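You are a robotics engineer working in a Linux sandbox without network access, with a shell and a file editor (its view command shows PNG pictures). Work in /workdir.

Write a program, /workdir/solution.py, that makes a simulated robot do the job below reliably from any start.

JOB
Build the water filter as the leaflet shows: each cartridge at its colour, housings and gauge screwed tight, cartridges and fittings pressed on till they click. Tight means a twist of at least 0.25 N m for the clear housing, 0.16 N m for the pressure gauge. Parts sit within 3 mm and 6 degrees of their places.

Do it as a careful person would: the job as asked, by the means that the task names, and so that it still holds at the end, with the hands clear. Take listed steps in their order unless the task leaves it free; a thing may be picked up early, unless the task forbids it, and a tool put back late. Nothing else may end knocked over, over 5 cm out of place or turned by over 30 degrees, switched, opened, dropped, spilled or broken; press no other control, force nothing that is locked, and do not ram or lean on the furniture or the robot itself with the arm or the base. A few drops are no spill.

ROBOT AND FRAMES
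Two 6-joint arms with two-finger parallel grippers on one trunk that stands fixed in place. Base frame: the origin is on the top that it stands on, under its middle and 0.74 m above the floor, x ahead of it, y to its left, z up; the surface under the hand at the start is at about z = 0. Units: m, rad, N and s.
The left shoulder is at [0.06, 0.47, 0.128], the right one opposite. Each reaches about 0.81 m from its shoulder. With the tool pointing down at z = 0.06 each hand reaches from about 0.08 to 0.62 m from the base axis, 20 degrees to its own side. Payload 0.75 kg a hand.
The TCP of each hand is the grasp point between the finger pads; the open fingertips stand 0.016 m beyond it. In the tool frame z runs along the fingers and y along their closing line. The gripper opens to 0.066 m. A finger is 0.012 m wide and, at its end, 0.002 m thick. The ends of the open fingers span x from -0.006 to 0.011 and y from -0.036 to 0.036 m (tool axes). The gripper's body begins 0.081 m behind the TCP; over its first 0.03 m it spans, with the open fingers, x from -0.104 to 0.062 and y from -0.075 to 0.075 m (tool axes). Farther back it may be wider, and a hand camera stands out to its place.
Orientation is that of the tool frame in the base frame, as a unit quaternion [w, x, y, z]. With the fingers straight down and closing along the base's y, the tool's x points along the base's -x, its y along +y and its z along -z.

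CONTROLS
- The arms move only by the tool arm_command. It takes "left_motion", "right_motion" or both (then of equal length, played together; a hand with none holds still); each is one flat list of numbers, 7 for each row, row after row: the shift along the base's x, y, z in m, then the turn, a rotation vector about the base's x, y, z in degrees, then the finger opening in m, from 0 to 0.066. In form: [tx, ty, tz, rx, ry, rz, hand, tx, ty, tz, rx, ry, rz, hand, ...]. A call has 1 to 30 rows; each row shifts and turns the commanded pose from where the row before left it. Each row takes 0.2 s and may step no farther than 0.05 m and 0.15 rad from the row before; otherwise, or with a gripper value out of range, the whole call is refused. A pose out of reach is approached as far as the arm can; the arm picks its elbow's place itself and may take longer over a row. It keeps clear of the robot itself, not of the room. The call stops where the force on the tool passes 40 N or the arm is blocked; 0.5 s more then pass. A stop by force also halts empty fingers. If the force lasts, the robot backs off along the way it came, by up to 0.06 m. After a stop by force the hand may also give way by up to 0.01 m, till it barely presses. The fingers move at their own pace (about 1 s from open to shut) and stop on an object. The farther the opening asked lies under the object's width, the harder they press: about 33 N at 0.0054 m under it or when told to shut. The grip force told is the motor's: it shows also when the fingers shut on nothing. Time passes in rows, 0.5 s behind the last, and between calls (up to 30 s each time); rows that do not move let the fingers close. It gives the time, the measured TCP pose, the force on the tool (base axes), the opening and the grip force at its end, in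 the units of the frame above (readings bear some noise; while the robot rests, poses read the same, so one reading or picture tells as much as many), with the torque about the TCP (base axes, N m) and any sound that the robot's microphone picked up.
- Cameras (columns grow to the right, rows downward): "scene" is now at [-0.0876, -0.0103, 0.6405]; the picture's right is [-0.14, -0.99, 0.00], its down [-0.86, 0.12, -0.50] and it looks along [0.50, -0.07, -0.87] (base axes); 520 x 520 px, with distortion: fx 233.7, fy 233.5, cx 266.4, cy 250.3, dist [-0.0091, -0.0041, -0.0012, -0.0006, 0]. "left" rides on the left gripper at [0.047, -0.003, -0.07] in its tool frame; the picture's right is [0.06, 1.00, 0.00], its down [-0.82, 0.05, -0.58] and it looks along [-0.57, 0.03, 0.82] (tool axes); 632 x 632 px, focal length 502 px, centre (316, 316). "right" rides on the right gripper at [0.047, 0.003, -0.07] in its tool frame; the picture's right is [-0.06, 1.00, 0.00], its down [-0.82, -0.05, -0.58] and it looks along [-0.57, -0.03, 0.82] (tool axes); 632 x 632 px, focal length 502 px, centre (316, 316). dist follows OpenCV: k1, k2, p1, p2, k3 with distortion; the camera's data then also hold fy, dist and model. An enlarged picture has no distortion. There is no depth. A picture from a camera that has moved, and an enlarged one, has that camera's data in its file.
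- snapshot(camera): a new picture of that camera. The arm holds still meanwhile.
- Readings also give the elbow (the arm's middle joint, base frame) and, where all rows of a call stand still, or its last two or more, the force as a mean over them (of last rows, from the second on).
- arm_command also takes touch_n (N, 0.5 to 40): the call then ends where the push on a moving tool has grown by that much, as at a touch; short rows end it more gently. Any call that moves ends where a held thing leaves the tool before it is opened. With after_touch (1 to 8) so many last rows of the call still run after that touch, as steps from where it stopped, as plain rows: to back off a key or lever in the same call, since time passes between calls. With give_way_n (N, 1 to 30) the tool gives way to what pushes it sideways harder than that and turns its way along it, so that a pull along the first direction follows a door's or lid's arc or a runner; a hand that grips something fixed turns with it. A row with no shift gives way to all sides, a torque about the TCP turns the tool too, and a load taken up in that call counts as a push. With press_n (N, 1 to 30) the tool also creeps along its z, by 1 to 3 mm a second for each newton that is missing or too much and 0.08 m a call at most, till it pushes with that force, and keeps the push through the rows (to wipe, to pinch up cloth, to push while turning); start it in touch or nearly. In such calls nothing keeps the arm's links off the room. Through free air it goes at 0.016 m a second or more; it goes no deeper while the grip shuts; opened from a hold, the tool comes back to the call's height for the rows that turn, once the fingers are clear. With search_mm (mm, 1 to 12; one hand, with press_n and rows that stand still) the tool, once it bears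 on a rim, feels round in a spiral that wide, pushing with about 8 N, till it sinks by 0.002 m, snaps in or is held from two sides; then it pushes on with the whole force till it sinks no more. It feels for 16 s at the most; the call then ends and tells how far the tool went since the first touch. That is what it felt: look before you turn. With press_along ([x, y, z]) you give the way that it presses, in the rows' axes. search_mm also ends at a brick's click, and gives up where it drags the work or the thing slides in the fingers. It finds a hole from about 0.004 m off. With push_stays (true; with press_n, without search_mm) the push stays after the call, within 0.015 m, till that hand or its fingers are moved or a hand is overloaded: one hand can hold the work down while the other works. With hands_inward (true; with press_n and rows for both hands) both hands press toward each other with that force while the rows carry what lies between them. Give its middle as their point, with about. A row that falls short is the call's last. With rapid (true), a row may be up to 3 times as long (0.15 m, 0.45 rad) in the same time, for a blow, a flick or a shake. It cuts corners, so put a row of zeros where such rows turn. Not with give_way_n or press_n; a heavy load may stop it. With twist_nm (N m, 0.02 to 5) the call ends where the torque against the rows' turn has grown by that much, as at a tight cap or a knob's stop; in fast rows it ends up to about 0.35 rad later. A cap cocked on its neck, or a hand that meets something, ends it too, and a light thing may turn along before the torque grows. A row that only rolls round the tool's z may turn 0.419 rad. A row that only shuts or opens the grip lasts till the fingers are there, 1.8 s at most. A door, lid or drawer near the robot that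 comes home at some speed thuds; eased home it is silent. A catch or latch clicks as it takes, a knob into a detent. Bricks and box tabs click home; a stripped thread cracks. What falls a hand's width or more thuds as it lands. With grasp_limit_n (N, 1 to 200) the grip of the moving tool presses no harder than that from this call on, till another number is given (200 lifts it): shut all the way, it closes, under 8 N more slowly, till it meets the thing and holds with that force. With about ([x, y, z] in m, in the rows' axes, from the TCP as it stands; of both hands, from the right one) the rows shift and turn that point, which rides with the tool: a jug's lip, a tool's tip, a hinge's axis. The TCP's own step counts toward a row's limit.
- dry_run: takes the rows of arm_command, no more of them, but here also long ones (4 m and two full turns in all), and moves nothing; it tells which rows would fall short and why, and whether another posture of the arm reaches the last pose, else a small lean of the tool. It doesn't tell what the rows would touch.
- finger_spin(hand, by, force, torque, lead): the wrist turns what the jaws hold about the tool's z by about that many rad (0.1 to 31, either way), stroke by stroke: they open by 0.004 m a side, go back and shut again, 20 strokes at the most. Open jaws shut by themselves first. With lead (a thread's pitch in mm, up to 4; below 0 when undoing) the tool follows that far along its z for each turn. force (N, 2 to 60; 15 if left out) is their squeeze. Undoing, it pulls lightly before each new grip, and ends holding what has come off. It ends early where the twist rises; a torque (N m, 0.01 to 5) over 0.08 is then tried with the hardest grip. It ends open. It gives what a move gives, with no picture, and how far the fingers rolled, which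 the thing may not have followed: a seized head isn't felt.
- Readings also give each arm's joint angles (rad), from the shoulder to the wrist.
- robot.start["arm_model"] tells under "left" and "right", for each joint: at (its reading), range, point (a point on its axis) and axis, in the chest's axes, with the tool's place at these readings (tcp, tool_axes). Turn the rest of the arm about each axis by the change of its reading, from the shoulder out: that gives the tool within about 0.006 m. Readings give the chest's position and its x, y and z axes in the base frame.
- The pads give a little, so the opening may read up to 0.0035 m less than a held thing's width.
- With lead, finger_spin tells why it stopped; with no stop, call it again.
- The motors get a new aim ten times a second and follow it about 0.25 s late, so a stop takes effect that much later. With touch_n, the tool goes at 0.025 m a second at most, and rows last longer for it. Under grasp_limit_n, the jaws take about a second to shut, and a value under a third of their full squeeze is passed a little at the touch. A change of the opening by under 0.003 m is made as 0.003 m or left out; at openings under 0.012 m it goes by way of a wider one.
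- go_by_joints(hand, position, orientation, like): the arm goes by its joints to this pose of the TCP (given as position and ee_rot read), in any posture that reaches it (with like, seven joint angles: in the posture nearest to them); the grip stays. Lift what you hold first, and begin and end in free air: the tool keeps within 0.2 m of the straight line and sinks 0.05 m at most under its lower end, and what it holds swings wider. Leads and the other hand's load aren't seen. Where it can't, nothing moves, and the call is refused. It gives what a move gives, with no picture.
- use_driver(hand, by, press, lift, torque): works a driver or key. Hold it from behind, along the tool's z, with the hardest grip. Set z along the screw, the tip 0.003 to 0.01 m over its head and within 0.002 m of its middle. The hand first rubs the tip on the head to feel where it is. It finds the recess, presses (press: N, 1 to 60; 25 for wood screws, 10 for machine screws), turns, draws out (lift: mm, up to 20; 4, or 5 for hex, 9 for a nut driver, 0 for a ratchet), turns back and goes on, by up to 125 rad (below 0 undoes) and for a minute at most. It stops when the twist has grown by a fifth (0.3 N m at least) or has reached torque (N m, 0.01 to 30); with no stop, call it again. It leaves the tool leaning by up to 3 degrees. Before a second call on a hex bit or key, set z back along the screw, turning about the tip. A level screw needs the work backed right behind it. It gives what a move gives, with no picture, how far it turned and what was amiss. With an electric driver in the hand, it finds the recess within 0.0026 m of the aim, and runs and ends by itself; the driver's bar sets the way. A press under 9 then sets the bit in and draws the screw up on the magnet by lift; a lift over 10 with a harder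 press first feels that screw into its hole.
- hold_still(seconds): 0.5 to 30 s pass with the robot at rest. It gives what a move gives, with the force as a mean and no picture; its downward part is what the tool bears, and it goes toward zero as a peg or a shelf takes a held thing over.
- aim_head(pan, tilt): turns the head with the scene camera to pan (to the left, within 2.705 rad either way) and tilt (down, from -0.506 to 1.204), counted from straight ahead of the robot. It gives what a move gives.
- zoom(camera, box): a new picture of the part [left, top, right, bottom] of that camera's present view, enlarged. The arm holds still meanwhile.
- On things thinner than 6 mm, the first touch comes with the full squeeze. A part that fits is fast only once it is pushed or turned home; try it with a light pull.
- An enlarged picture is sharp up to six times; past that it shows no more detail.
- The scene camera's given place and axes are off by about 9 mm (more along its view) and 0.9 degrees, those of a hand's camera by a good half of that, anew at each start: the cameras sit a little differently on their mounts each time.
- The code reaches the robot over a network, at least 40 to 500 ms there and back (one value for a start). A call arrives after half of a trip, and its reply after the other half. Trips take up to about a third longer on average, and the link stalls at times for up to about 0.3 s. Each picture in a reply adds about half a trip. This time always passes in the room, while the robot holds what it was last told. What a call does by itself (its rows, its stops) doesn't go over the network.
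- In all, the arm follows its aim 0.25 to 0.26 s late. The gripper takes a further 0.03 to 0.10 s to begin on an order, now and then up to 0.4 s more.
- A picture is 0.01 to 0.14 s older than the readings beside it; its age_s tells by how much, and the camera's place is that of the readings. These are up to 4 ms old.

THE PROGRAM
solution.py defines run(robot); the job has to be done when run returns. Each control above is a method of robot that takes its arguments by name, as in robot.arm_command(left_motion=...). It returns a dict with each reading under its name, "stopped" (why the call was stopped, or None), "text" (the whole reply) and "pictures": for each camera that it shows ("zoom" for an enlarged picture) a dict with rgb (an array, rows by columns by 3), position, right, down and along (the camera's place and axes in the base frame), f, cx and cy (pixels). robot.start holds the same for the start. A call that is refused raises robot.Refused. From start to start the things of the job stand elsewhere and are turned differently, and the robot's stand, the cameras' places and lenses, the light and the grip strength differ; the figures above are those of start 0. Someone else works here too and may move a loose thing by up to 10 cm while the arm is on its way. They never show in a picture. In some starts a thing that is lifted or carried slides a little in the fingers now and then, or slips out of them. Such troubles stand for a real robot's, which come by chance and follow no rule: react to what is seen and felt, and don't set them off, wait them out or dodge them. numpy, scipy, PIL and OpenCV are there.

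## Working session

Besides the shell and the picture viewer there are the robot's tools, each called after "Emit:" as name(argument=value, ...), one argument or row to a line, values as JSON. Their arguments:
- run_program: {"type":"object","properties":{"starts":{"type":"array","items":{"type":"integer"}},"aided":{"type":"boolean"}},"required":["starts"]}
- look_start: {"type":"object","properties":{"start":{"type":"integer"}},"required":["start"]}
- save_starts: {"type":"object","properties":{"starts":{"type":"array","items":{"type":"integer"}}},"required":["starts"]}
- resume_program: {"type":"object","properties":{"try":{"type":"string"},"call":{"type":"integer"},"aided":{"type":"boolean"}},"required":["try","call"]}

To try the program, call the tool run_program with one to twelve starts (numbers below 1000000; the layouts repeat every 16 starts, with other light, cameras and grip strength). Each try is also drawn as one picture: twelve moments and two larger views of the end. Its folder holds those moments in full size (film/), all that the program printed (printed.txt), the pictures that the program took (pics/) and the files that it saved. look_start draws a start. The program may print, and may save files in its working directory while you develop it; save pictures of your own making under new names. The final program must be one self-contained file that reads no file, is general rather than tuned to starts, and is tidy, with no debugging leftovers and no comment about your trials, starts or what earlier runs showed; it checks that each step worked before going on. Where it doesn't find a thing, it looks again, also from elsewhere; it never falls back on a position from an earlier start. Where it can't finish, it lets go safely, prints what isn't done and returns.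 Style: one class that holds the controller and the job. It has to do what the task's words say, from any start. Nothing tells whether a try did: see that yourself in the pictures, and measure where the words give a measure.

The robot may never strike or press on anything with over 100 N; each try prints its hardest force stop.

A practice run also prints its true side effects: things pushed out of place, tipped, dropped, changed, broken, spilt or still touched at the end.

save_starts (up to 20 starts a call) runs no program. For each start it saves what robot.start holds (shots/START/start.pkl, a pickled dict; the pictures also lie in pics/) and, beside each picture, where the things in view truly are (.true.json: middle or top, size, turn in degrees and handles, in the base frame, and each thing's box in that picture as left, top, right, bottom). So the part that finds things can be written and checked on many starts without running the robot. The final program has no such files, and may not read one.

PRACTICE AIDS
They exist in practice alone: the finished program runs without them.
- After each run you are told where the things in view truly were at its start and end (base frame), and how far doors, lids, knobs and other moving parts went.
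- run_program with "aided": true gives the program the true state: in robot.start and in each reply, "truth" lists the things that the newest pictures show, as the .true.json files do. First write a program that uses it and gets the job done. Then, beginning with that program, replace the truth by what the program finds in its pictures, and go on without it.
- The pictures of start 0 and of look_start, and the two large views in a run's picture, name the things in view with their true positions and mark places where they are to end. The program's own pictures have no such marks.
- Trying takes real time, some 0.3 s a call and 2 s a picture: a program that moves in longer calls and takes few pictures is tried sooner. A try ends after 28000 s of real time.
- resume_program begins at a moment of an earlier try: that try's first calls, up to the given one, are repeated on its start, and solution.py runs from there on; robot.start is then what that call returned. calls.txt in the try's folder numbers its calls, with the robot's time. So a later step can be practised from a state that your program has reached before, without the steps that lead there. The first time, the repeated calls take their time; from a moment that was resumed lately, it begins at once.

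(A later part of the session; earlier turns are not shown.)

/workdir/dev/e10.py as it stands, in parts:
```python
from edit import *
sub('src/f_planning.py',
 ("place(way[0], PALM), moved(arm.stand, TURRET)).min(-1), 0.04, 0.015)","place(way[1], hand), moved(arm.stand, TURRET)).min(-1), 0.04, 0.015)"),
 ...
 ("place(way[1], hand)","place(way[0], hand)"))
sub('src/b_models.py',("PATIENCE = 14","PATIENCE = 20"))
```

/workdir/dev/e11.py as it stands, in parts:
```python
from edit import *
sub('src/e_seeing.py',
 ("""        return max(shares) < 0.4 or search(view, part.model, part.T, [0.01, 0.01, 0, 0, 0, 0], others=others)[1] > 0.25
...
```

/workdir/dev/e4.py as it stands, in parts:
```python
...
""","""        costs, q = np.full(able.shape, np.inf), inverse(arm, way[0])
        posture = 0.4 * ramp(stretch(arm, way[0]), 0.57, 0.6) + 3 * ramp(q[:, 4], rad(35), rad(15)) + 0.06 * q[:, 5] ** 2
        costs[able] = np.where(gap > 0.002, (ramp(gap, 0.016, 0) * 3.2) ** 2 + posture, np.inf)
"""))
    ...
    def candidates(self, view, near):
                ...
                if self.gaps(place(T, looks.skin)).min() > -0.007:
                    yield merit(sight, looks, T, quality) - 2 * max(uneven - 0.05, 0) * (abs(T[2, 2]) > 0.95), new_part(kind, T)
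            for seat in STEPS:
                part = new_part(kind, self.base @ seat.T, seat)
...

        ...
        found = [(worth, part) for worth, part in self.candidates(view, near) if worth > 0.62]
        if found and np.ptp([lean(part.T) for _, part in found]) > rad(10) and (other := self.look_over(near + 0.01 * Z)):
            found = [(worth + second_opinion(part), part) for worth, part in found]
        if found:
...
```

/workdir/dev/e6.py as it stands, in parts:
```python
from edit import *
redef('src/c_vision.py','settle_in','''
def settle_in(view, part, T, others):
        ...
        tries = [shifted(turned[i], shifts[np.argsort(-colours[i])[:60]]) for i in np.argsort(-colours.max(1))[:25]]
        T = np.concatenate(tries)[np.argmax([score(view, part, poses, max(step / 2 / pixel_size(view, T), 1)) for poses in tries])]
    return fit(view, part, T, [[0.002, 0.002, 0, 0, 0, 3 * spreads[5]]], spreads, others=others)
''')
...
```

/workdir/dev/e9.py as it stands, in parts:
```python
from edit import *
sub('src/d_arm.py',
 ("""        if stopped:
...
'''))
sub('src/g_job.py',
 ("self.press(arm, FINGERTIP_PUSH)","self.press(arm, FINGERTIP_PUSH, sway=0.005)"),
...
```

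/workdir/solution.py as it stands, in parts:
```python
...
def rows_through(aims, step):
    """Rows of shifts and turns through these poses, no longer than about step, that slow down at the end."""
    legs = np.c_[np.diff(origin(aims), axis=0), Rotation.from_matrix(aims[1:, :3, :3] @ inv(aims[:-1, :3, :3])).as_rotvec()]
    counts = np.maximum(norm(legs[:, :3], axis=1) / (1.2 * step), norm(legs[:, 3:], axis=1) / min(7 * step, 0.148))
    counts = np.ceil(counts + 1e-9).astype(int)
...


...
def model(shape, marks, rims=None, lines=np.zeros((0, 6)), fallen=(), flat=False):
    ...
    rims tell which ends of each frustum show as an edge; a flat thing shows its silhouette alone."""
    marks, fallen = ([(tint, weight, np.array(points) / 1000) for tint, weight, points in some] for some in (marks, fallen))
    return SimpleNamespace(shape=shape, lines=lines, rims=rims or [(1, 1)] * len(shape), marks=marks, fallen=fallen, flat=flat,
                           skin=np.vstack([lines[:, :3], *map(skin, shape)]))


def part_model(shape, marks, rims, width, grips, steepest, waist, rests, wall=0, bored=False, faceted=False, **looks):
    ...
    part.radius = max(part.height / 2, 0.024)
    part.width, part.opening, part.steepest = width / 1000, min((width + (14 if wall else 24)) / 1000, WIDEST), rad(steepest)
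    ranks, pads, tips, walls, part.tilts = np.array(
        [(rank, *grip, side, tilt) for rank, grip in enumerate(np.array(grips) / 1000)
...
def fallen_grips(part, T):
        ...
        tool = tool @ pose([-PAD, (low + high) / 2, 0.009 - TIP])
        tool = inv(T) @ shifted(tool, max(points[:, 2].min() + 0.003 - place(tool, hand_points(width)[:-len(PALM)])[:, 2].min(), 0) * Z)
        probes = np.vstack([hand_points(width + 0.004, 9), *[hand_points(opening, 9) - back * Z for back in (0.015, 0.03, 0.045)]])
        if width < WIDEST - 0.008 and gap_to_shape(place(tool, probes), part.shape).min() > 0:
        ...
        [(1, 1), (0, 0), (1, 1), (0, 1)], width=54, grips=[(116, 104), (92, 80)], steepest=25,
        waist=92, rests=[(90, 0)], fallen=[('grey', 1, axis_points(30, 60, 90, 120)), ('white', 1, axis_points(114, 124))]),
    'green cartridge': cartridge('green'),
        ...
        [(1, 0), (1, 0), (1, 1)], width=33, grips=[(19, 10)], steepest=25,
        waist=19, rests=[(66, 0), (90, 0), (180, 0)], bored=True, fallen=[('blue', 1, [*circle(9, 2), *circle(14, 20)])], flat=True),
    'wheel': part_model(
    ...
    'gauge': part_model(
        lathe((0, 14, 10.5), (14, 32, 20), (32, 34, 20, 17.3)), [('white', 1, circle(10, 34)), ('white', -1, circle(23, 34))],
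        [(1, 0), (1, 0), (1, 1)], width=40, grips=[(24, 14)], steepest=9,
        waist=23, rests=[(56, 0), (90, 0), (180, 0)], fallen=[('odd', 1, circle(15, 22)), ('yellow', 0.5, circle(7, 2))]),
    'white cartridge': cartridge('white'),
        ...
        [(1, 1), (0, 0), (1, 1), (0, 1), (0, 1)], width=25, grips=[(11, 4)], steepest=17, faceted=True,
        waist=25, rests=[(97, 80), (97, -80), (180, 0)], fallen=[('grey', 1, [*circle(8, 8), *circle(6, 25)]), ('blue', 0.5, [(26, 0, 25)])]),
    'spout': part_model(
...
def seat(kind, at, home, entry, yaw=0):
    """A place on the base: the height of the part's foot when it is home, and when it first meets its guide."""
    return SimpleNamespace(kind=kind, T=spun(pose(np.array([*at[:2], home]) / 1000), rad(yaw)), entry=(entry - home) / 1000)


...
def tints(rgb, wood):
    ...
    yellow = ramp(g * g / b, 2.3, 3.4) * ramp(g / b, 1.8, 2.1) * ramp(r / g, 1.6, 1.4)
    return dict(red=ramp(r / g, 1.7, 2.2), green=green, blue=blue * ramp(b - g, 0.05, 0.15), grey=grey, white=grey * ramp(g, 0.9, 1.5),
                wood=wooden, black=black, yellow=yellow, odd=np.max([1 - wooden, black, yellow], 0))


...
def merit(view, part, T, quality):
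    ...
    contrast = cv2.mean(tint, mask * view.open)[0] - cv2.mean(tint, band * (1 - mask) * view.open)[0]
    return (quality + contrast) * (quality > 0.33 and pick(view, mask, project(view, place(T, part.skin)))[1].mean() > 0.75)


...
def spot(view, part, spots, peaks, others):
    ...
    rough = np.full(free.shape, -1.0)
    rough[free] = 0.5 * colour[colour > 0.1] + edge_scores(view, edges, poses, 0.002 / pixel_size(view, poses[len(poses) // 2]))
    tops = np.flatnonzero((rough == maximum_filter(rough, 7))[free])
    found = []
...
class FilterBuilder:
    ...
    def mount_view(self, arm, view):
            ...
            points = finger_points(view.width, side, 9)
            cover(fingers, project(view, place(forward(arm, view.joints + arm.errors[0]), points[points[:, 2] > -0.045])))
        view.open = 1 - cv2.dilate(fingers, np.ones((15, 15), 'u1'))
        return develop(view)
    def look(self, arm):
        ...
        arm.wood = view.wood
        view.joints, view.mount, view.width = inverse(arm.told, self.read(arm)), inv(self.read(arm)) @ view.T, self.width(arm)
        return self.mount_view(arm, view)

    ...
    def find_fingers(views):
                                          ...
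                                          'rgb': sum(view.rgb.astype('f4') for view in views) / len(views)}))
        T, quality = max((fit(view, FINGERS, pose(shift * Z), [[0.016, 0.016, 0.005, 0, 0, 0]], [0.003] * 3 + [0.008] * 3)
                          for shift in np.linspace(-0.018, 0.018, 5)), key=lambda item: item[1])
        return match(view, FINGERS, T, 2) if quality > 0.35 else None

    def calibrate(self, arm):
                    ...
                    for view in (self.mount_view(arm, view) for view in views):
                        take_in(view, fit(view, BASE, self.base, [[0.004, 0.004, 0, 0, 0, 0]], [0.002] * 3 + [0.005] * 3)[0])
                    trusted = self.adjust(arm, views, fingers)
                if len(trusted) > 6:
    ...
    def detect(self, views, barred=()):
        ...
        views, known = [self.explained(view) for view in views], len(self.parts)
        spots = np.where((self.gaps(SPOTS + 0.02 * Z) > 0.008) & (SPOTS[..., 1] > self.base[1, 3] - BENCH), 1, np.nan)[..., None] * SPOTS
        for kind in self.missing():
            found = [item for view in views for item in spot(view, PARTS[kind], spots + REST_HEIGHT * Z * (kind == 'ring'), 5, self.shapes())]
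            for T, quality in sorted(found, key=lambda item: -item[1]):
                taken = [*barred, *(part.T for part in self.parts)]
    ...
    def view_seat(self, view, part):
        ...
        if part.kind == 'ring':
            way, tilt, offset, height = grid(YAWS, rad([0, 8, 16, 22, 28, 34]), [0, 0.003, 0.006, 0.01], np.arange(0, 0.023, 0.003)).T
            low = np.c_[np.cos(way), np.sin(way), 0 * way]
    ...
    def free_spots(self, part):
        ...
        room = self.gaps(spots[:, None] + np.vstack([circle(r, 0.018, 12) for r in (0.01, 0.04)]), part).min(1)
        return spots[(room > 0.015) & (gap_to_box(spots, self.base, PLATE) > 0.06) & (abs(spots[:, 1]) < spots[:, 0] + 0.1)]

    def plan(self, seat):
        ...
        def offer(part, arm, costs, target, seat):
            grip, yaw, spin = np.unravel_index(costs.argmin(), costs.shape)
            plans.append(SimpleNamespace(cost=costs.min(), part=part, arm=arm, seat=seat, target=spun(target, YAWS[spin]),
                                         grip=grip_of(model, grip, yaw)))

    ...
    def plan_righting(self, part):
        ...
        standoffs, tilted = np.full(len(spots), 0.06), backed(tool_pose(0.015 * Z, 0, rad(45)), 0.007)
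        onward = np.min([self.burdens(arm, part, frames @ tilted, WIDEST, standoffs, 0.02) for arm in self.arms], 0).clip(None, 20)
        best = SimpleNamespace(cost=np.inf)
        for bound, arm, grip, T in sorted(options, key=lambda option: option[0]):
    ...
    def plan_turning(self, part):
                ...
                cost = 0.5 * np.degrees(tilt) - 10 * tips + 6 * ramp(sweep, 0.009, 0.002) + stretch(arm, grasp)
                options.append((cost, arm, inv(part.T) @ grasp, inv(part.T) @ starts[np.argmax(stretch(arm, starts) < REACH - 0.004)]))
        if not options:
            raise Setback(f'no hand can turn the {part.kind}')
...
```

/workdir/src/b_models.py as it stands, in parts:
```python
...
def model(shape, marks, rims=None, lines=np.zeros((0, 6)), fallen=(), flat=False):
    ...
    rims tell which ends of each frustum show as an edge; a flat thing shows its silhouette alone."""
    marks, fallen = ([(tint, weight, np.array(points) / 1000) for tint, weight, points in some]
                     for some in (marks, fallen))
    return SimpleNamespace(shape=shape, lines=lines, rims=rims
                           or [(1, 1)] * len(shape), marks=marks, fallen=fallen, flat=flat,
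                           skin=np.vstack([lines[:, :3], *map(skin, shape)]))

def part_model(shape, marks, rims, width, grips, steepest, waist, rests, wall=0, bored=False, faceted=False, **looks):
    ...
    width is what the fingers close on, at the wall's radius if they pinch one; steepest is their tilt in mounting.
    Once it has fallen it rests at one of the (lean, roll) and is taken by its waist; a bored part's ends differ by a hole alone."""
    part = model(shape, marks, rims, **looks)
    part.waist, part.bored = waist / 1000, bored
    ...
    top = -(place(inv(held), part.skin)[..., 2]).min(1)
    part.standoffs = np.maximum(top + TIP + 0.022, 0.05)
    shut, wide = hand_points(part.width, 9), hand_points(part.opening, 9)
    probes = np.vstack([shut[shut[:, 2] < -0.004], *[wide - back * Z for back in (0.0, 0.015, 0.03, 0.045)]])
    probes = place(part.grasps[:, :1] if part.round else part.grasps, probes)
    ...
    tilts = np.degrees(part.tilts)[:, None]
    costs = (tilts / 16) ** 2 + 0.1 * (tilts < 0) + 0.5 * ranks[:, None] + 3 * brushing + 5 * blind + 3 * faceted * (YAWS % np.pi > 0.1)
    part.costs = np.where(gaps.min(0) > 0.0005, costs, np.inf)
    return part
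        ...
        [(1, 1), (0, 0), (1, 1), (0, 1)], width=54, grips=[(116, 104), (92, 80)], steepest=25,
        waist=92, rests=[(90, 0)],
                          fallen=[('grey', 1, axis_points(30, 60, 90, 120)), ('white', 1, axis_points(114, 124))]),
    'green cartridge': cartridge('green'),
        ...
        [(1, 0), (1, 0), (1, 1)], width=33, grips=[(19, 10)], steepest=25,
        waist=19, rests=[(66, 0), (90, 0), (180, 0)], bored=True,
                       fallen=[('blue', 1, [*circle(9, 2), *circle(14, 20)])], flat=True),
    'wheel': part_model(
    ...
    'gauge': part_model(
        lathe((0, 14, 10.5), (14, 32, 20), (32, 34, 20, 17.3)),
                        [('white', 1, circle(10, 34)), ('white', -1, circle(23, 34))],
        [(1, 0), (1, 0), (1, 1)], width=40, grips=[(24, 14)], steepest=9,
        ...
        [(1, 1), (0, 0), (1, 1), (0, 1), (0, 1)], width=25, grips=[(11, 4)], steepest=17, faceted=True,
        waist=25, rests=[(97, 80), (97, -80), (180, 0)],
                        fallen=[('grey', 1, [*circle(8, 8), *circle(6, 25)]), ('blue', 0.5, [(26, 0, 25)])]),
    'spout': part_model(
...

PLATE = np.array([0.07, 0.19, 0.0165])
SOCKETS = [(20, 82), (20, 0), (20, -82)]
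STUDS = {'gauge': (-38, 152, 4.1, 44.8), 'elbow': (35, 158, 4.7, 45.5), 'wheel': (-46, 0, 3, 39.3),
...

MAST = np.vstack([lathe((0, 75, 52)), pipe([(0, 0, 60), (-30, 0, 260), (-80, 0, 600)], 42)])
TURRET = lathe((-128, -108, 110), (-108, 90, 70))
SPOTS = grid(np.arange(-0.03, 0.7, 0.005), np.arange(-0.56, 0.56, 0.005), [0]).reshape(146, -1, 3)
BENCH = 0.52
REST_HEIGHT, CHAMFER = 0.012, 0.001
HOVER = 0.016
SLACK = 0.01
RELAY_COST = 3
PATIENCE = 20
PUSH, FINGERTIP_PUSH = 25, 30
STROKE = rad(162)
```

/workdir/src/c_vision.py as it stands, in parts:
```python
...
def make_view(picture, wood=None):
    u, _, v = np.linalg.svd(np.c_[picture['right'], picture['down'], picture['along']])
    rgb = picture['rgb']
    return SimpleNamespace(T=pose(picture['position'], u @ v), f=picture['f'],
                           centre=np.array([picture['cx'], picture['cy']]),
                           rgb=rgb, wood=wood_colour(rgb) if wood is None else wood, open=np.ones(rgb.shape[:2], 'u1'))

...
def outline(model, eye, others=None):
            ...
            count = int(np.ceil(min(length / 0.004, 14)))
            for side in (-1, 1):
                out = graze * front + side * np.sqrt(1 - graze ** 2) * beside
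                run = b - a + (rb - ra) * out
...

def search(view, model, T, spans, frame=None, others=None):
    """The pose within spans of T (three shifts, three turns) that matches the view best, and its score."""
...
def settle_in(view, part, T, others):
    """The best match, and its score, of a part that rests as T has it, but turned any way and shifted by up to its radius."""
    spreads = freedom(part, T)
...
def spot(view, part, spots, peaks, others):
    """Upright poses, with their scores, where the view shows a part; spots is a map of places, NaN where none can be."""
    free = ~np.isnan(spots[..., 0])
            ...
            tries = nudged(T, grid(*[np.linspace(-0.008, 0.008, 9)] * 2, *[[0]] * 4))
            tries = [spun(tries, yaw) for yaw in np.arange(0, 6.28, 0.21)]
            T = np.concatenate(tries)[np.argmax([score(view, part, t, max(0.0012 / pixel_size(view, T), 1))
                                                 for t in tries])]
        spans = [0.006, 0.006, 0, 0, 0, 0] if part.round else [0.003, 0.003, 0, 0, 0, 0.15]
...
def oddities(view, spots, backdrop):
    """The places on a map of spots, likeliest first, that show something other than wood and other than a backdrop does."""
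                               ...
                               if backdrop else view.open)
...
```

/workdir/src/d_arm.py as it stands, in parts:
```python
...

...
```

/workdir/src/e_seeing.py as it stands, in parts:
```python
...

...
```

```bash
cd /workdir/dev; cp /tmp/src_046/*.py ../src/; cat > e12.py <<'E'
from edit import *
sub('src/a_geometry.py',
("""    legs = np.c_[np.diff(origin(aims), axis=0), Rotation.from_matrix(aims[1:, :3, :3] @ inv(aims[:-1, :3, :3])).as_rotvec()]
""","""    turns = Rotation.from_matrix(aims[1:, :3, :3] @ inv(aims[:-1, :3, :3])).as_rotvec()
    legs = np.c_[np.diff(origin(aims), axis=0), turns]
"""))
sub('src/b_models.py',
("""    marks, fallen = ([(tint, weight, np.array(points) / 1000) for tint, weight, points in some] for some in (marks, fallen))
    return SimpleNamespace(shape=shape, lines=lines, rims=rims or [(1, 1)] * len(shape), marks=marks, fallen=fallen, flat=flat,
                           skin=np.vstack([lines[:, :3], *map(skin, shape)]))
""","""    marks, fallen = ([(tint, weight, np.array(points) / 1000) for tint, weight, points in some]
                     for some in (marks, fallen))
    return SimpleNamespace(shape=shape, lines=lines, rims=rims or [(1, 1)] * len(shape), flat=flat,
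                           marks=marks, fallen=fallen, skin=np.vstack([lines[:, :3], *map(skin, shape)]))
"""),
("""    Once it has fallen it rests at one of the (lean, roll) and is taken by its waist; a bored part's ends differ by a hole alone.\"\"\"
""","""    Once it has fallen it rests at one of the (lean, roll) and is taken by its waist.
    The ends of a bored part differ by a hole alone; a faceted one is best gripped across its flats.\"\"\"
"""),
("""    part.width, part.opening, part.steepest = width / 1000, min((width + (14 if wall else 24)) / 1000, WIDEST), rad(steepest)
""","""    part.width, part.steepest = width / 1000, rad(steepest)
    part.opening = min(part.width + (0.014 if wall else 0.024), WIDEST)

"""),
("""    part.standoffs = np.maximum(top + TIP + 0.022, 0.05)
""","""    part.standoffs = np.maximum(top + TIP + 0.022, 0.05)

"""),
("""    costs = (tilts / 16) ** 2 + 0.1 * (tilts < 0) + 0.5 * ranks[:, None] + 3 * brushing + 5 * blind + 3 * faceted * (YAWS % np.pi > 0.1)
""","""    cornered = faceted * (YAWS % np.pi > 0.1)
    costs = (tilts / 16) ** 2 + 0.1 * (tilts < 0) + 0.5 * ranks[:, None] + 3 * brushing + 5 * blind + 3 * cornered
"""),
("""        tool = inv(T) @ shifted(tool, max(points[:, 2].min() + 0.003 - place(tool, hand_points(width)[:-len(PALM)])[:, 2].min(), 0) * Z)
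""","""        lowest = place(tool, hand_points(width)[:-len(PALM)])[:, 2].min()
        tool = inv(T) @ shifted(tool, max(points[:, 2].min() + 0.003 - lowest, 0) * Z)
"""),
("waist=92, rests=[(90, 0)], fallen","waist=92, rests=[(90, 0)],\n        fallen"),
("bored=True, fallen=[('blue', 1, [*circle(9, 2), *circle(14, 20)])], flat=True),","bored=True, flat=True,\n        fallen=[('blue', 1, [*circle(9, 2), *circle(14, 20)])]),"),
("(32, 34, 20, 17.3)), [('white'","(32, 34, 20, 17.3)),\n        [('white'"),
("(90, 0), (180, 0)], fallen=[('odd'","(90, 0), (180, 0)],\n        fallen=[('odd'"),
("(97, -80), (180, 0)], fallen","(97, -80), (180, 0)],\n        fallen"),
("""    return SimpleNamespace(kind=kind, T=spun(pose(np.array([*at[:2], home]) / 1000), rad(yaw)), entry=(entry - home) / 1000)
""","""    T = spun(pose(np.array([*at[:2], home]) / 1000), rad(yaw))
    return SimpleNamespace(kind=kind, T=T, entry=(entry - home) / 1000)
"""),
("""BENCH = 0.52
REST_HEIGHT, CHAMFER = 0.012, 0.001
HOVER = 0.016
SLACK = 0.01
RELAY_COST = 3
PATIENCE = 20
PUSH, FINGERTIP_PUSH = 25, 30
STROKE = rad(162)
""","""BENCH = 0.52                    # farther right of the base than this lie the things of another job
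REST_HEIGHT = 0.012             # of the rest that the rings lie on
CHAMFER = 0.001                 # of the rings' edges
HOVER = 0.016                   # the height at which a load is looked at over its guide
SLACK = 0.01                    # by which the fingers open between two strokes of screwing
STROKE = rad(162)               # how far the wrist rolls either way
PUSH, FINGERTIP_PUSH = 25, 30   # N
RELAY_COST = 3                  # of setting a part down to take it anew
PATIENCE = 20                   # tries at one seat
"""),
("""MAST = np.vstack(""","""# The robot's own head mast and shoulders, and a map of the top.
MAST = np.vstack("""),
("""PLATE = np.array([0.07, 0.19, 0.0165])
""","""# The base: half the size of its plate in m, and its sockets and studs (x, y, radius, top) in mm.
PLATE = np.array([0.07, 0.19, 0.0165])
"""))
sub('src/c_vision.py',
("""    return dict(red=ramp(r / g, 1.7, 2.2), green=green, blue=blue * ramp(b - g, 0.05, 0.15), grey=grey, white=grey * ramp(g, 0.9, 1.5),
                wood=wooden, black=black, yellow=yellow, odd=np.max([1 - wooden, black, yellow], 0))
""","""    return dict(red=ramp(r / g, 1.7, 2.2), green=green, blue=blue * ramp(b - g, 0.05, 0.15), yellow=yellow,
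                white=grey * ramp(g, 0.9, 1.5), grey=grey, black=black, wood=wooden,
                odd=np.max([1 - wooden, black, yellow], 0))
"""),
("""    rgb = picture['rgb']
    return SimpleNamespace(T=pose(picture['position'], u @ v), f=picture['f'], centre=np.array([picture['cx'], picture['cy']]),
                           rgb=rgb, wood=wood_colour(rgb) if wood is None else wood, open=np.ones(rgb.shape[:2], 'u1'))
""","""    rgb, centre = picture['rgb'], np.array([picture['cx'], picture['cy']])
    return SimpleNamespace(T=pose(picture['position'], u @ v), f=picture['f'], centre=centre, rgb=rgb,
                           wood=wood_colour(rgb) if wood is None else wood, open=np.ones(rgb.shape[:2], 'u1'))
"""),
("""    return (quality + contrast) * (quality > 0.33 and pick(view, mask, project(view, place(T, part.skin)))[1].mean() > 0.75)
""","""    in_view = pick(view, mask, project(view, place(T, part.skin)))[1].mean()
    return (quality + contrast) * (quality > 0.33 and in_view > 0.75)
"""),
('''"""The best match, and its score, of a part that rests as T has it, but turned any way and shifted by up to its radius."""''',
 '''"""The best match, and its score, of a part that rests as T has it, but turned any way and somewhat shifted."""'''),
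("""        T = np.concatenate(tries)[np.argmax([score(view, part, poses, max(step / 2 / pixel_size(view, T), 1)) for poses in tries])]
""","""        T = best_of(view, part, tries, step / 2)
"""),
("""            tries = [spun(tries, yaw) for yaw in np.arange(0, 6.28, 0.21)]
            T = np.concatenate(tries)[np.argmax([score(view, part, t, max(0.0012 / pixel_size(view, T), 1)) for t in tries])]
""","""            T = best_of(view, part, [spun(tries, yaw) for yaw in np.arange(0, 6.28, 0.21)], 0.0012)
"""),
("""def search(view, model, T, spans""",'''def best_of(view, model, groups, leeway):
    """The pose that matches the view best, out of groups of poses that lie close together."""
    sigma = max(leeway / pixel_size(view, groups[0][0]), 1)
    return np.concatenate(groups)[np.argmax([score(view, model, poses, sigma) for poses in groups])]


def search(view, model, T, spans'''),
('''"""Upright poses, with their scores, where the view shows a part; spots is a map of places, NaN where none can be."""''',
 '''"""Upright poses, with their scores, where the view shows a part; spots is a map, NaN where none can stand."""'''),
("""    rough[free] = 0.5 * colour[colour > 0.1] + edge_scores(view, edges, poses, 0.002 / pixel_size(view, poses[len(poses) // 2]))
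""","""    sigma = 0.002 / pixel_size(view, poses[len(poses) // 2])
    rough[free] = 0.5 * colour[colour > 0.1] + edge_scores(view, edges, poses, sigma)
"""),
('''    """The places on a map of spots, likeliest first, that show something other than wood and other than a backdrop does."""
    odd = view.tints['odd'] * (ramp(abs(view.shade - develop(backdrop).shade).max(-1), 0.08, 0.2) if backdrop else view.open)
''','''    """The places on a map of spots, likeliest first, that show neither wood nor what an earlier backdrop shows."""
    new = ramp(abs(view.shade - develop(backdrop).shade).max(-1), 0.08, 0.2) if backdrop else view.open
    odd = view.tints['odd'] * new
'''))
sub('src/d_arm.py',
("""            for part in self.parts:
                if sound == 'pop' and part.kind not in ('ring', *THREADS) and norm((part.T - self.tool(arm))[:2, 3]) < 0.035:
""","""            for part in self.parts if sound == 'pop' else []:
                if part.kind not in ('ring', *THREADS) and norm((part.T - self.tool(arm))[:2, 3]) < 0.035:
"""),
("""        loop = circle(sway, count=12) @ about(Z, bearing(arm, origin(arm.aim))).T
        shifts = np.vstack([np.zeros((12, 3)), np.roll(loop, -1, 0) - loop][:1 + bool(sway)])
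        self.send(arm, [[*shift, 0, 0, 0, arm.opening] for shift in shifts], press_n=force, press_along=[0, 0, -1], **options)
""","""        rows = [[0] * 6 + [arm.opening]] * 12
        if sway:
            loop = circle(sway, count=12) @ about(Z, bearing(arm, origin(arm.aim))).T
            rows += [[*shift, 0, 0, 0, arm.opening] for shift in np.roll(loop, -1, 0) - loop]
        self.send(arm, rows, press_n=force, press_along=[0, 0, -1], **options)
"""),
("""            arm.shunned += goals[-1:] * ('left the tool' not in stopped)
""","""            if 'left the tool' not in stopped:
                arm.shunned.append(goals[-1])
"""),
('''"""An arm's state: `told` is the arm as its readings have it, `errors` its calibration."""''',
 '''"""An arm's state: `told` is the arm as its readings have it, `errors` its calibration, `shunned` the poses
        that have failed it, `hold` its load's pose in the tool frame and `source` where that came from."""'''))
sub('src/e_seeing.py',
("""            cover(fingers, project(view, place(forward(arm, view.joints + arm.errors[0]), points[points[:, 2] > -0.045])))
""","""            cover(fingers, project(view, place(tool, points[points[:, 2] > -0.045])))
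"""),
("""        for side in (-1, 1):
            points = finger_points""","""        tool = forward(arm, view.joints + arm.errors[0])
        for side in (-1, 1):
            points = finger_points"""),
("""        view.joints, view.mount, view.width = inverse(arm.told, self.read(arm)), inv(self.read(arm)) @ view.T, self.width(arm)
""","""        view.joints, view.width = inverse(arm.told, self.read(arm)), self.width(arm)
        view.mount = inv(self.read(arm)) @ view.T
"""),
('''"""Fits an arm's errors so that its views show the base, and the fingers, where they are; gives the views it trusts."""''',
 '''"""Fits an arm's errors so that its views show the base and the fingers where they are; gives the good views."""'''),
("""        T, quality = max((fit(view, FINGERS, pose(shift * Z), [[0.016, 0.016, 0.005, 0, 0, 0]], [0.003] * 3 + [0.008] * 3)
                          for shift in np.linspace(-0.018, 0.018, 5)), key=lambda item: item[1])
""","""        fits = [fit(view, FINGERS, pose(shift * Z), [[0.016, 0.016, 0.005, 0, 0, 0]], [0.003] * 3 + [0.008] * 3)
                for shift in np.linspace(-0.018, 0.018, 5)]
        T, quality = max(fits, key=lambda item: item[1])
"""),
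("""                        take_in(view, fit(view, BASE, self.base, [[0.004, 0.004, 0, 0, 0, 0]], [0.002] * 3 + [0.005] * 3)[0])
""","""                        T, _ = fit(view, BASE, self.base, [[0.004, 0.004, 0, 0, 0, 0]], [0.002] * 3 + [0.005] * 3)
                        take_in(view, T)
"""),
("""        view = views[int(np.argmax(shares))]
        faintest = 0.25 if part.model.round else 0.05
        return max(shares) < 0.4 or search(view, part.model, part.T, [0.01, 0.01, 0, 0, 0, 0], others=others)[1] > faintest
""","""        if max(shares) < 0.4:
            return True
        _, quality = search(views[int(np.argmax(shares))], part.model, part.T, [0.01, 0.01, 0, 0, 0, 0], others=others)
        return quality > (0.25 if part.model.round else 0.05)
"""),
("""        spots = np.where((self.gaps(SPOTS + 0.02 * Z) > 0.008) & (SPOTS[..., 1] > self.base[1, 3] - BENCH), 1, np.nan)[..., None] * SPOTS
        for kind in self.missing():
            found = [item for view in views for item in spot(view, PARTS[kind], spots + REST_HEIGHT * Z * (kind == 'ring'), 5, self.shapes())]
""","""        free = (self.gaps(SPOTS + 0.02 * Z) > 0.008) & (SPOTS[..., 1] > self.base[1, 3] - BENCH)
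        for kind in self.missing():
            spots = np.where(free[..., None], SPOTS + REST_HEIGHT * Z * (kind == 'ring'), np.nan)
            found = [item for view in views for item in spot(view, PARTS[kind], spots, 5, self.shapes())]
"""),
("""                taken = [*barred, *(part.T for part in self.parts)]
                if quality > 0.3 and kind in self.missing() and all(norm((T - other)[:2, 3]) > 0.025 for other in taken):
""","""                taken = any(norm((T - other)[:2, 3]) <= 0.025 for other in [*barred, *(part.T for part in self.parts)])
                if quality > 0.3 and kind in self.missing() and not taken:
"""),
("""            floors = itertools.compress([(0, beside), (2 * PLATE[2], upon), (REST_HEIGHT, beside)],
                                        [edge > -0.7 * looks.radius, edge < 0.8 * looks.radius, edge > 0 and kind == 'ring'])
""","""            possible = [edge > -0.7 * looks.radius, edge < 0.8 * looks.radius, edge > 0 and kind == 'ring']
            floors = itertools.compress([(0, beside), (2 * PLATE[2], upon), (REST_HEIGHT, beside)], possible)
"""),
("""                    yield merit(sight, looks, T, quality) - 2 * max(uneven - 0.05, 0) * (abs(T[2, 2]) > 0.95), new_part(kind, T)
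""","""                    doubt = 2 * max(uneven - 0.05, 0) * (abs(T[2, 2]) > 0.95)
                    yield merit(sight, looks, T, quality) - doubt, new_part(kind, T)
"""),
("""        if found and np.ptp([lean(part.T) for _, part in found]) > rad(10) and (other := self.look_over(near + 0.01 * Z)):
""","""        unclear = found and np.ptp([lean(part.T) for _, part in found]) > rad(10)
        if unclear and (other := self.look_over(near + 0.01 * Z)):
"""),
("""rad([0, 8, 16, 22, 28, 34]), [0, 0.003, 0.006, 0.01], np.arange(0, 0.023, 0.003)).T""",
 """rad([0, 8, 16, 22, 28, 34, 42, 52]), [0, 0.003, 0.006, 0.01, 0.016],
                                             np.arange(0, 0.026, 0.003)).T"""))
sub('src/f_planning.py',
('''"""Each point's distance from the room and its things, up to 0.03 m; the top and the plate may be come close to."""''',
 '''"""Each point's distance from the room and its things, up to 0.03 m; the top and the plate count as farther."""'''),
("""        posture = 0.4 * ramp(stretch(arm, way[0]), 0.57, 0.6) + 3 * ramp(q[:, 4], rad(35), rad(15)) + 0.06 * q[:, 5] ** 2
""","""        posture = 0.4 * ramp(stretch(arm, way[0]), 0.57, 0.6)
        posture += 3 * ramp(q[:, 4], rad(35), rad(15)) + 0.06 * q[:, 5] ** 2
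"""),
("""        return spots[(room > 0.015) & (gap_to_box(spots, self.base, PLATE) > 0.06) & (abs(spots[:, 1]) < spots[:, 0] + 0.1)]
""","""        ahead = abs(spots[:, 1]) < spots[:, 0] + 0.1
        return spots[ahead & (room > 0.015) & (gap_to_box(spots, self.base, PLATE) > 0.06)]
"""),
('''"""The best next carry toward filling the seat: straight to it, or to a spot where the part can be taken anew."""''',
 '''"""The best next carry toward filling the seat: straight to it, or to a spot where it can be taken anew."""'''),
("""            plans.append(SimpleNamespace(cost=costs.min(), part=part, arm=arm, seat=seat, target=spun(target, YAWS[spin]),
                                         grip=grip_of(model, grip, yaw)))""","""            plans.append(SimpleNamespace(cost=costs.min(), part=part, arm=arm, seat=seat,
                                         target=spun(target, YAWS[spin]), grip=grip_of(model, grip, yaw)))"""),
("""                for part, arm, taking in takers:
                    costs = self.pairings(model, taking, there[arm.side > 0]) + (onward.min() if model.round else onward)
                    offer(part, arm, costs + RELAY_COST, pose(spot), None)
""","""                onward = RELAY_COST + (onward.min() if model.round else onward)
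                for part, arm, taking in takers:
                    offer(part, arm, self.pairings(model, taking, there[arm.side > 0]) + onward, pose(spot), None)
"""),
("""                if miss[0] < tipping or miss.min() < rad(10):
                    outlook = 4 * miss[0] / tipping if miss[0] < tipping else 14 + 20 * (T[2, 2] < -0.9) + 10 * miss.min()
""","""                stands = miss[0] < tipping
                if stands or miss.min() < rad(10):
                    outlook = 4 * miss[0] / tipping if stands else 14 + 20 * (T[2, 2] < -0.9) + 10 * miss.min()
"""),
("""        onward = np.min([self.burdens(arm, part, frames @ tilted, WIDEST, standoffs, 0.02) for arm in self.arms], 0).clip(None, 20)
""","""        onward = [self.burdens(arm, part, frames @ tilted, WIDEST, standoffs, 0.02) for arm in self.arms]
        onward = np.min(onward, 0).clip(None, 20)
"""),
("""                options.append((cost, arm, inv(part.T) @ grasp, inv(part.T) @ starts[np.argmax(stretch(arm, starts) < REACH - 0.004)]))
""","""                start = starts[np.argmax(stretch(arm, starts) < REACH - 0.004)]
                options.append((cost, arm, inv(part.T) @ grasp, inv(part.T) @ start))
"""))
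sub('src/g_job.py',
('''"""Takes hold of a fitting on its seat, turns it the right way, and beyond if a click holds it, and presses it home."""''',
 '''"""Grips a fitting on its seat, turns it the right way, and beyond if a click holds it, and presses it home."""'''),
('''"""The leaflet's steps; of like parts, the one that is hardest to reach comes first, while it has no neighbours."""''',
 '''"""The leaflet's steps; of like parts, the hardest to reach comes first, while it has no neighbours."""'''))
E
python e12.py && python wrap.py | wc -l; awk 'length>120{print substr(FILENAME,8,1) ": " $0}' ../src/*.py; cd ..; dev/mk.sh; cd dev; (python t64.py 0 2 > /tmp/t64.out 2>&1 &  python t100.py; python t80.py ring | tail -8; wait); grep -c " id " /tmp/t64.out; cut -d' ' -f1-3 /tmp/t64.out | paste - <(sed 's/.* id [0-9.]*s //' /tmp/t64.out) | tr '\n' '|'
```

```text
40
1972 /workdir/solution.py
black cartridge 3.002530279208702 True [ 74. -19. 146.   0.  68.   0.] 0.03440875373515495
knob 1.3418228855011394 True [  2. -17. 151.  -0.  54.  -1.] 0.03690080544559658
locate 27 mean [-0.19 -0.15  0.56  0.    0.84  1.  ] sd [0.45 0.58 0.33 0.   0.08 0.  ] minq 0.48
inspect 47 mean [ 0.03 -0.11  0.23  8.59  0.56  1.  ] sd [0.42 0.32 0.49 9.89 0.15 0.  ] minq 0.18
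check_hold 15 mean [-0.11 -0.21  0.02  1.15  0.91  1.  ] sd [0.47 0.42 0.45 0.53 0.07 0.  ] minq 0.67
14
129 gauge 90	gauge L93 e[-0.  3. -1.]|129 wheel 180	wheel L180 e[-1.  1.  1.]|129 housing 0	housing L0 e[ 0. -1.  1.]|130 wheel 180	wheel L180 e[-1.  1. -0.]|130 green c	green cartridge L91 e[4. 0. 1.]|131 knob 180	knob L180 e[ 1.  0. -2.]|131 elbow 97	elbow L97 e[ 0. -1.  2.]|132 gauge 90	gauge L91 e[-2. -4. -1.]|132 wheel 83	wheel L90 e[ 1.  0. -0.]|132 black c	black cartridge L0 e[-1. -1. -0.]|137 knob 0	knob L0 e[ 2. -0. -3.]|137 elbow 97	elbow L96 e[-0.  2.  2.]|139 gauge 180	gauge L180 e[-1. -1. -2.]|139 wheel 180	wheel L180 e[0. 0. 1.]|
```

```bash
cd /workdir; ls; wc -l src/*.py solution.py; cat dev/mk.sh; ls runs 2>/dev/null | tail
```

```text
dev
pics
runs
shots
solution.py
src
start0
   232 src/a_geometry.py
   217 src/b_models.py
   350 src/c_vision.py
   150 src/d_arm.py
   393 src/e_seeing.py
   211 src/f_planning.py
   319 src/g_job.py
  1972 solution.py
  3844 total
#!/bin/bash
# mk.sh [extra python lines] [experiment file] -> dev solution with harness
cd /workdir; (cat src/*.py; echo; echo "$1"; cat dev/harness.py; [ -n "$2" ] && cat "$2") > solution.py; mkdir -p /tmp/chk; cd /tmp/chk; python /workdir/solution.py && python /workdir/dev/names.py /workdir/solution.py && wc -l /workdir/solution.py
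043_start198
043_start203
043_start204
043_start205
043_start206
043_start207
043_start208
043_start209
044_start207
045_start167
```

```bash
cd /workdir; dev/mk.sh; tail -100 solution.py
```

```text
1972 /workdir/solution.py




import pickle, time, traceback, os, copy
np.set_printoptions(precision=4, suppress=True, linewidth=150)
class Stream:
    def __init__(s, name): s.f = open(name, 'wb'); s.n = 0
    def append(s, x): pickle.dump(x, s.f); s.f.flush(); s.n += 1
    def __len__(s): return s.n
class Recorder:
    def __init__(s, robot): s._r = robot; s.log = Stream('log.pkl'); s.start = robot.start; s.Refused = robot.Refused; s.log.append(('start', {}, s.pack(robot.start))); s.truth = robot.start.get('truth')
    def pack(s, r):
        d = dict(r); d['pictures'] = {c: dict(p, rgb=cv2.imencode('.png', p['rgb'])[1]) for c, p in r.get('pictures', {}).items()}; return d
    def __getattr__(s, name):
        def f(**kw):
            try: r = getattr(s._r, name)(**kw)
            except s.Refused as e: s.log.append((name, kw, str(e))); raise
            s.log.append((name, kw, s.pack(r)))
            if r.get('pictures'): s.truth = r.get('truth')
            h = [l for l in r['text'].split('\n') if l.startswith(('heard', 'stopped', 'fingers rolled')) or 'first touch' in l or 'out of reach' in l]
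            if h: LOG('   ', name[:4], '|'.join(x.replace('stopped in row', 'row').replace('tool went since the first touch', 'went')[:95] for x in h))
            return r
        return f
_TR = open('trace.txt', 'w'); _S = SimpleNamespace(rec=None, states={}, off=0)
def LOG(*a): print(len(_S.rec.log) - 1 + _S.off, *a, file=_TR, flush=True)
_NAME = {'gauge': 'pressure gauge', 'knob': 'blue knob', 'wheel': 'yellow month wheel', 'elbow': 'inlet elbow', 'ring': 'red seal ring', 'housing': 'clear housing', 'spout': 'swan neck spout'}
def mm(v): return '[' + ' '.join('%.1f' % (1000 * x) for x in v) + ']'
def terr(b, part, T=None):
    T = part.T if T is None else T
    B = pose([min((.265, .315, .365), key=lambda x: abs(x - _S.B0[0, 3])), min((0, -.05), key=lambda y: abs(y - _S.B0[1, 3])), 0]); T = B @ inv(_S.B0) @ T
    c = place(T, np.array([{'elbow': .0075, 'spout': .0255}.get(part.kind, 0), 0, part.model.skin[:, 2].max() / 2 + .0003 * (part.kind == 'ring')]))[0]
    L = [t for t in _S.rec.truth or [] if t['name'] == _NAME.get(part.kind, part.kind)]
    if not L: return f'at{mm(c)} lean{np.degrees(lean(T)):.0f}'
    t = min(L, key=lambda t: norm(c - t['centre']))
    return f"err{mm(c - t['centre'])} lean{np.degrees(lean(T)):.0f}/{t.get('tilt')}" + ('' if part.model.round else f" dyaw{(np.degrees(heading(T[:3, 0])) - t['yaw'] + (180 if part.kind == 'spout' else 0)) % 360 - 180:.1f}")
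def traced(name, fmt):
    f = getattr(FilterBuilder, name)
    def g(self, *a, **k):
        _S.q = []; r = f(self, *a, **k)
        try: LOG(' ', name, fmt(self, r, *a, **k), *['q%.2f' % q for q in _S.q[-1:]])
        except Exception as e: LOG(name, 'fmt failed', repr(e))
        return r
    setattr(FilterBuilder, name, g)
def _q(f):
    def g(*a, **k): r = f(*a, **k); _S.q.append(r[1]); return r
    return g
_S.q = []; search = _q(search); fit = _q(fit); _S.events = Stream('events.pkl')
traced('locate', lambda b, r, v, p: terr(b, p))
traced('check_hold', lambda b, r, a, v: terr(b, a.load) + f' w{b.width(a):.4f}')
traced('base_in', lambda b, r, v: mm(origin(r) - origin(_S.B0)))
traced('find_base', lambda b, r: setattr(_S, 'B0', b.base) or '')
traced('inspect', lambda b, r, a, p: f'rel{mm(origin(r))} ' + terr(b, p) + ('' if p.model.round else f' yaw{np.degrees(heading(r[:3, 0])):.1f}'))
traced('settle', lambda b, r, *a, **k: mm(r))
traced('plan', lambda b, p, s: f"{p.arm.hand} {s.kind} at {p.part.T[:2, 3].round(3)} tilt{np.degrees(np.pi - lean(p.part.T @ p.grip.T)):.0f} c{p.cost:.1f} {'seat' if p.seat else f'relay{p.target[:2, 3].round(2)} L{np.degrees(lean(p.part.T)):.0f}>{np.degrees(lean(p.target)):.0f} t{np.degrees(np.pi - lean(p.target @ p.grip.T)):.0f}'}")
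_ex = FilterBuilder.examine
def _examine(self, near, doubtful=None):
    old = list(self.parts); _ex(self, near, doubtful)
    LOG('  examine', near[:2].round(2), doubtful.kind if doubtful else '', [p.kind + ' ' + terr(self, p) + ' seat' * bool(p.seat) for p in self.parts if not any(p is o for o in old)])
FilterBuilder.examine = _examine
traced('calibrate', lambda b, r, a: f'{a.hand} {np.degrees(a.errors[0]).round(1)} {mm(a.errors[1, :3])} {mm(a.errors[2, :3])}')
traced('survey', lambda b, r, *a: f'missing {b.missing()}')
traced('follow_base', lambda b, r: mm(origin(b.base) - origin(_S.B0)))
traced('tighten', lambda b, r, a, t: f'{r} {b.twist(a):.2f}')
def _dump(self):
    d = {k: v for k, v in self.__dict__.items() if k not in ('robot', 'reading', 'parts', 'arms', 'backdrops')}
    d['backdrops'] = []
    d['parts'] = [dict(vars(p), model=None, seat=None if p.seat is None else [s is p.seat for s in STEPS].index(True)) for p in self.parts]
    d['arms'] = [SimpleNamespace(**dict(vars(a), load=None if a.load is None else [p is a.load for p in self.parts].index(True))) for a in self.arms]
    d['B0'] = _S.B0
    return pickle.dumps(d)
def _evented(name):
    f = getattr(FilterBuilder, name)
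    def g(self, *a):
        part = [i for i, p in enumerate(self.parts) for x in a if x is p]
        _S.events.append((name, len(_S.rec.log) - 1 + 2 * (name == 'inspect'), part[0] if part else None, _dump(self)))
        return f(self, *a)
    setattr(FilterBuilder, name, g)
for _n in ('locate', 'check_hold', 'inspect', 'base_in', 'identify'): _evented(_n)
_adv = FilterBuilder.advance
def _advance(self, seat):
    _S.states[len(_S.rec.log) - 1 + _S.off] = _dump(self)
    pickle.dump(_S.states, open('states.pkl', 'wb'))
    if len(_S.states) == 1: pickle.dump(self.backdrops, open('backdrops.pkl', 'wb'))
    LOG('==', seat.kind, 't%.0f cpu%.0f' % (self.reading['t'], time.process_time()))
    try: _adv(self, seat)
    except Setback as e: LOG('SETBACK', e); raise
FilterBuilder.advance = _advance
if 'RESUME' in globals():
    def _prepare(self):
        d = pickle.loads(pickle.load(open(f'/workdir/runs/{RESUME[0]}/states.pkl', 'rb'))[RESUME[1]]); _S.off = RESUME[1]
        d['parts'] = [SimpleNamespace(**dict(p, model=PARTS[p['kind']], seat=None if p['seat'] is None else STEPS[p['seat']])) for p in d['parts']]
        self.__dict__.update(d); _S.B0 = d['B0']; self.backdrops = pickle.load(open(f'/workdir/runs/{RESUME[0]}/backdrops.pkl', 'rb'))
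    FilterBuilder.prepare = _prepare
_run = run
def run(robot):
    _S.rec = rec = Recorder(robot); t = time.process_time()
    try: _run(rec)
    except Exception: print(traceback.format_exc()[-700:])
```

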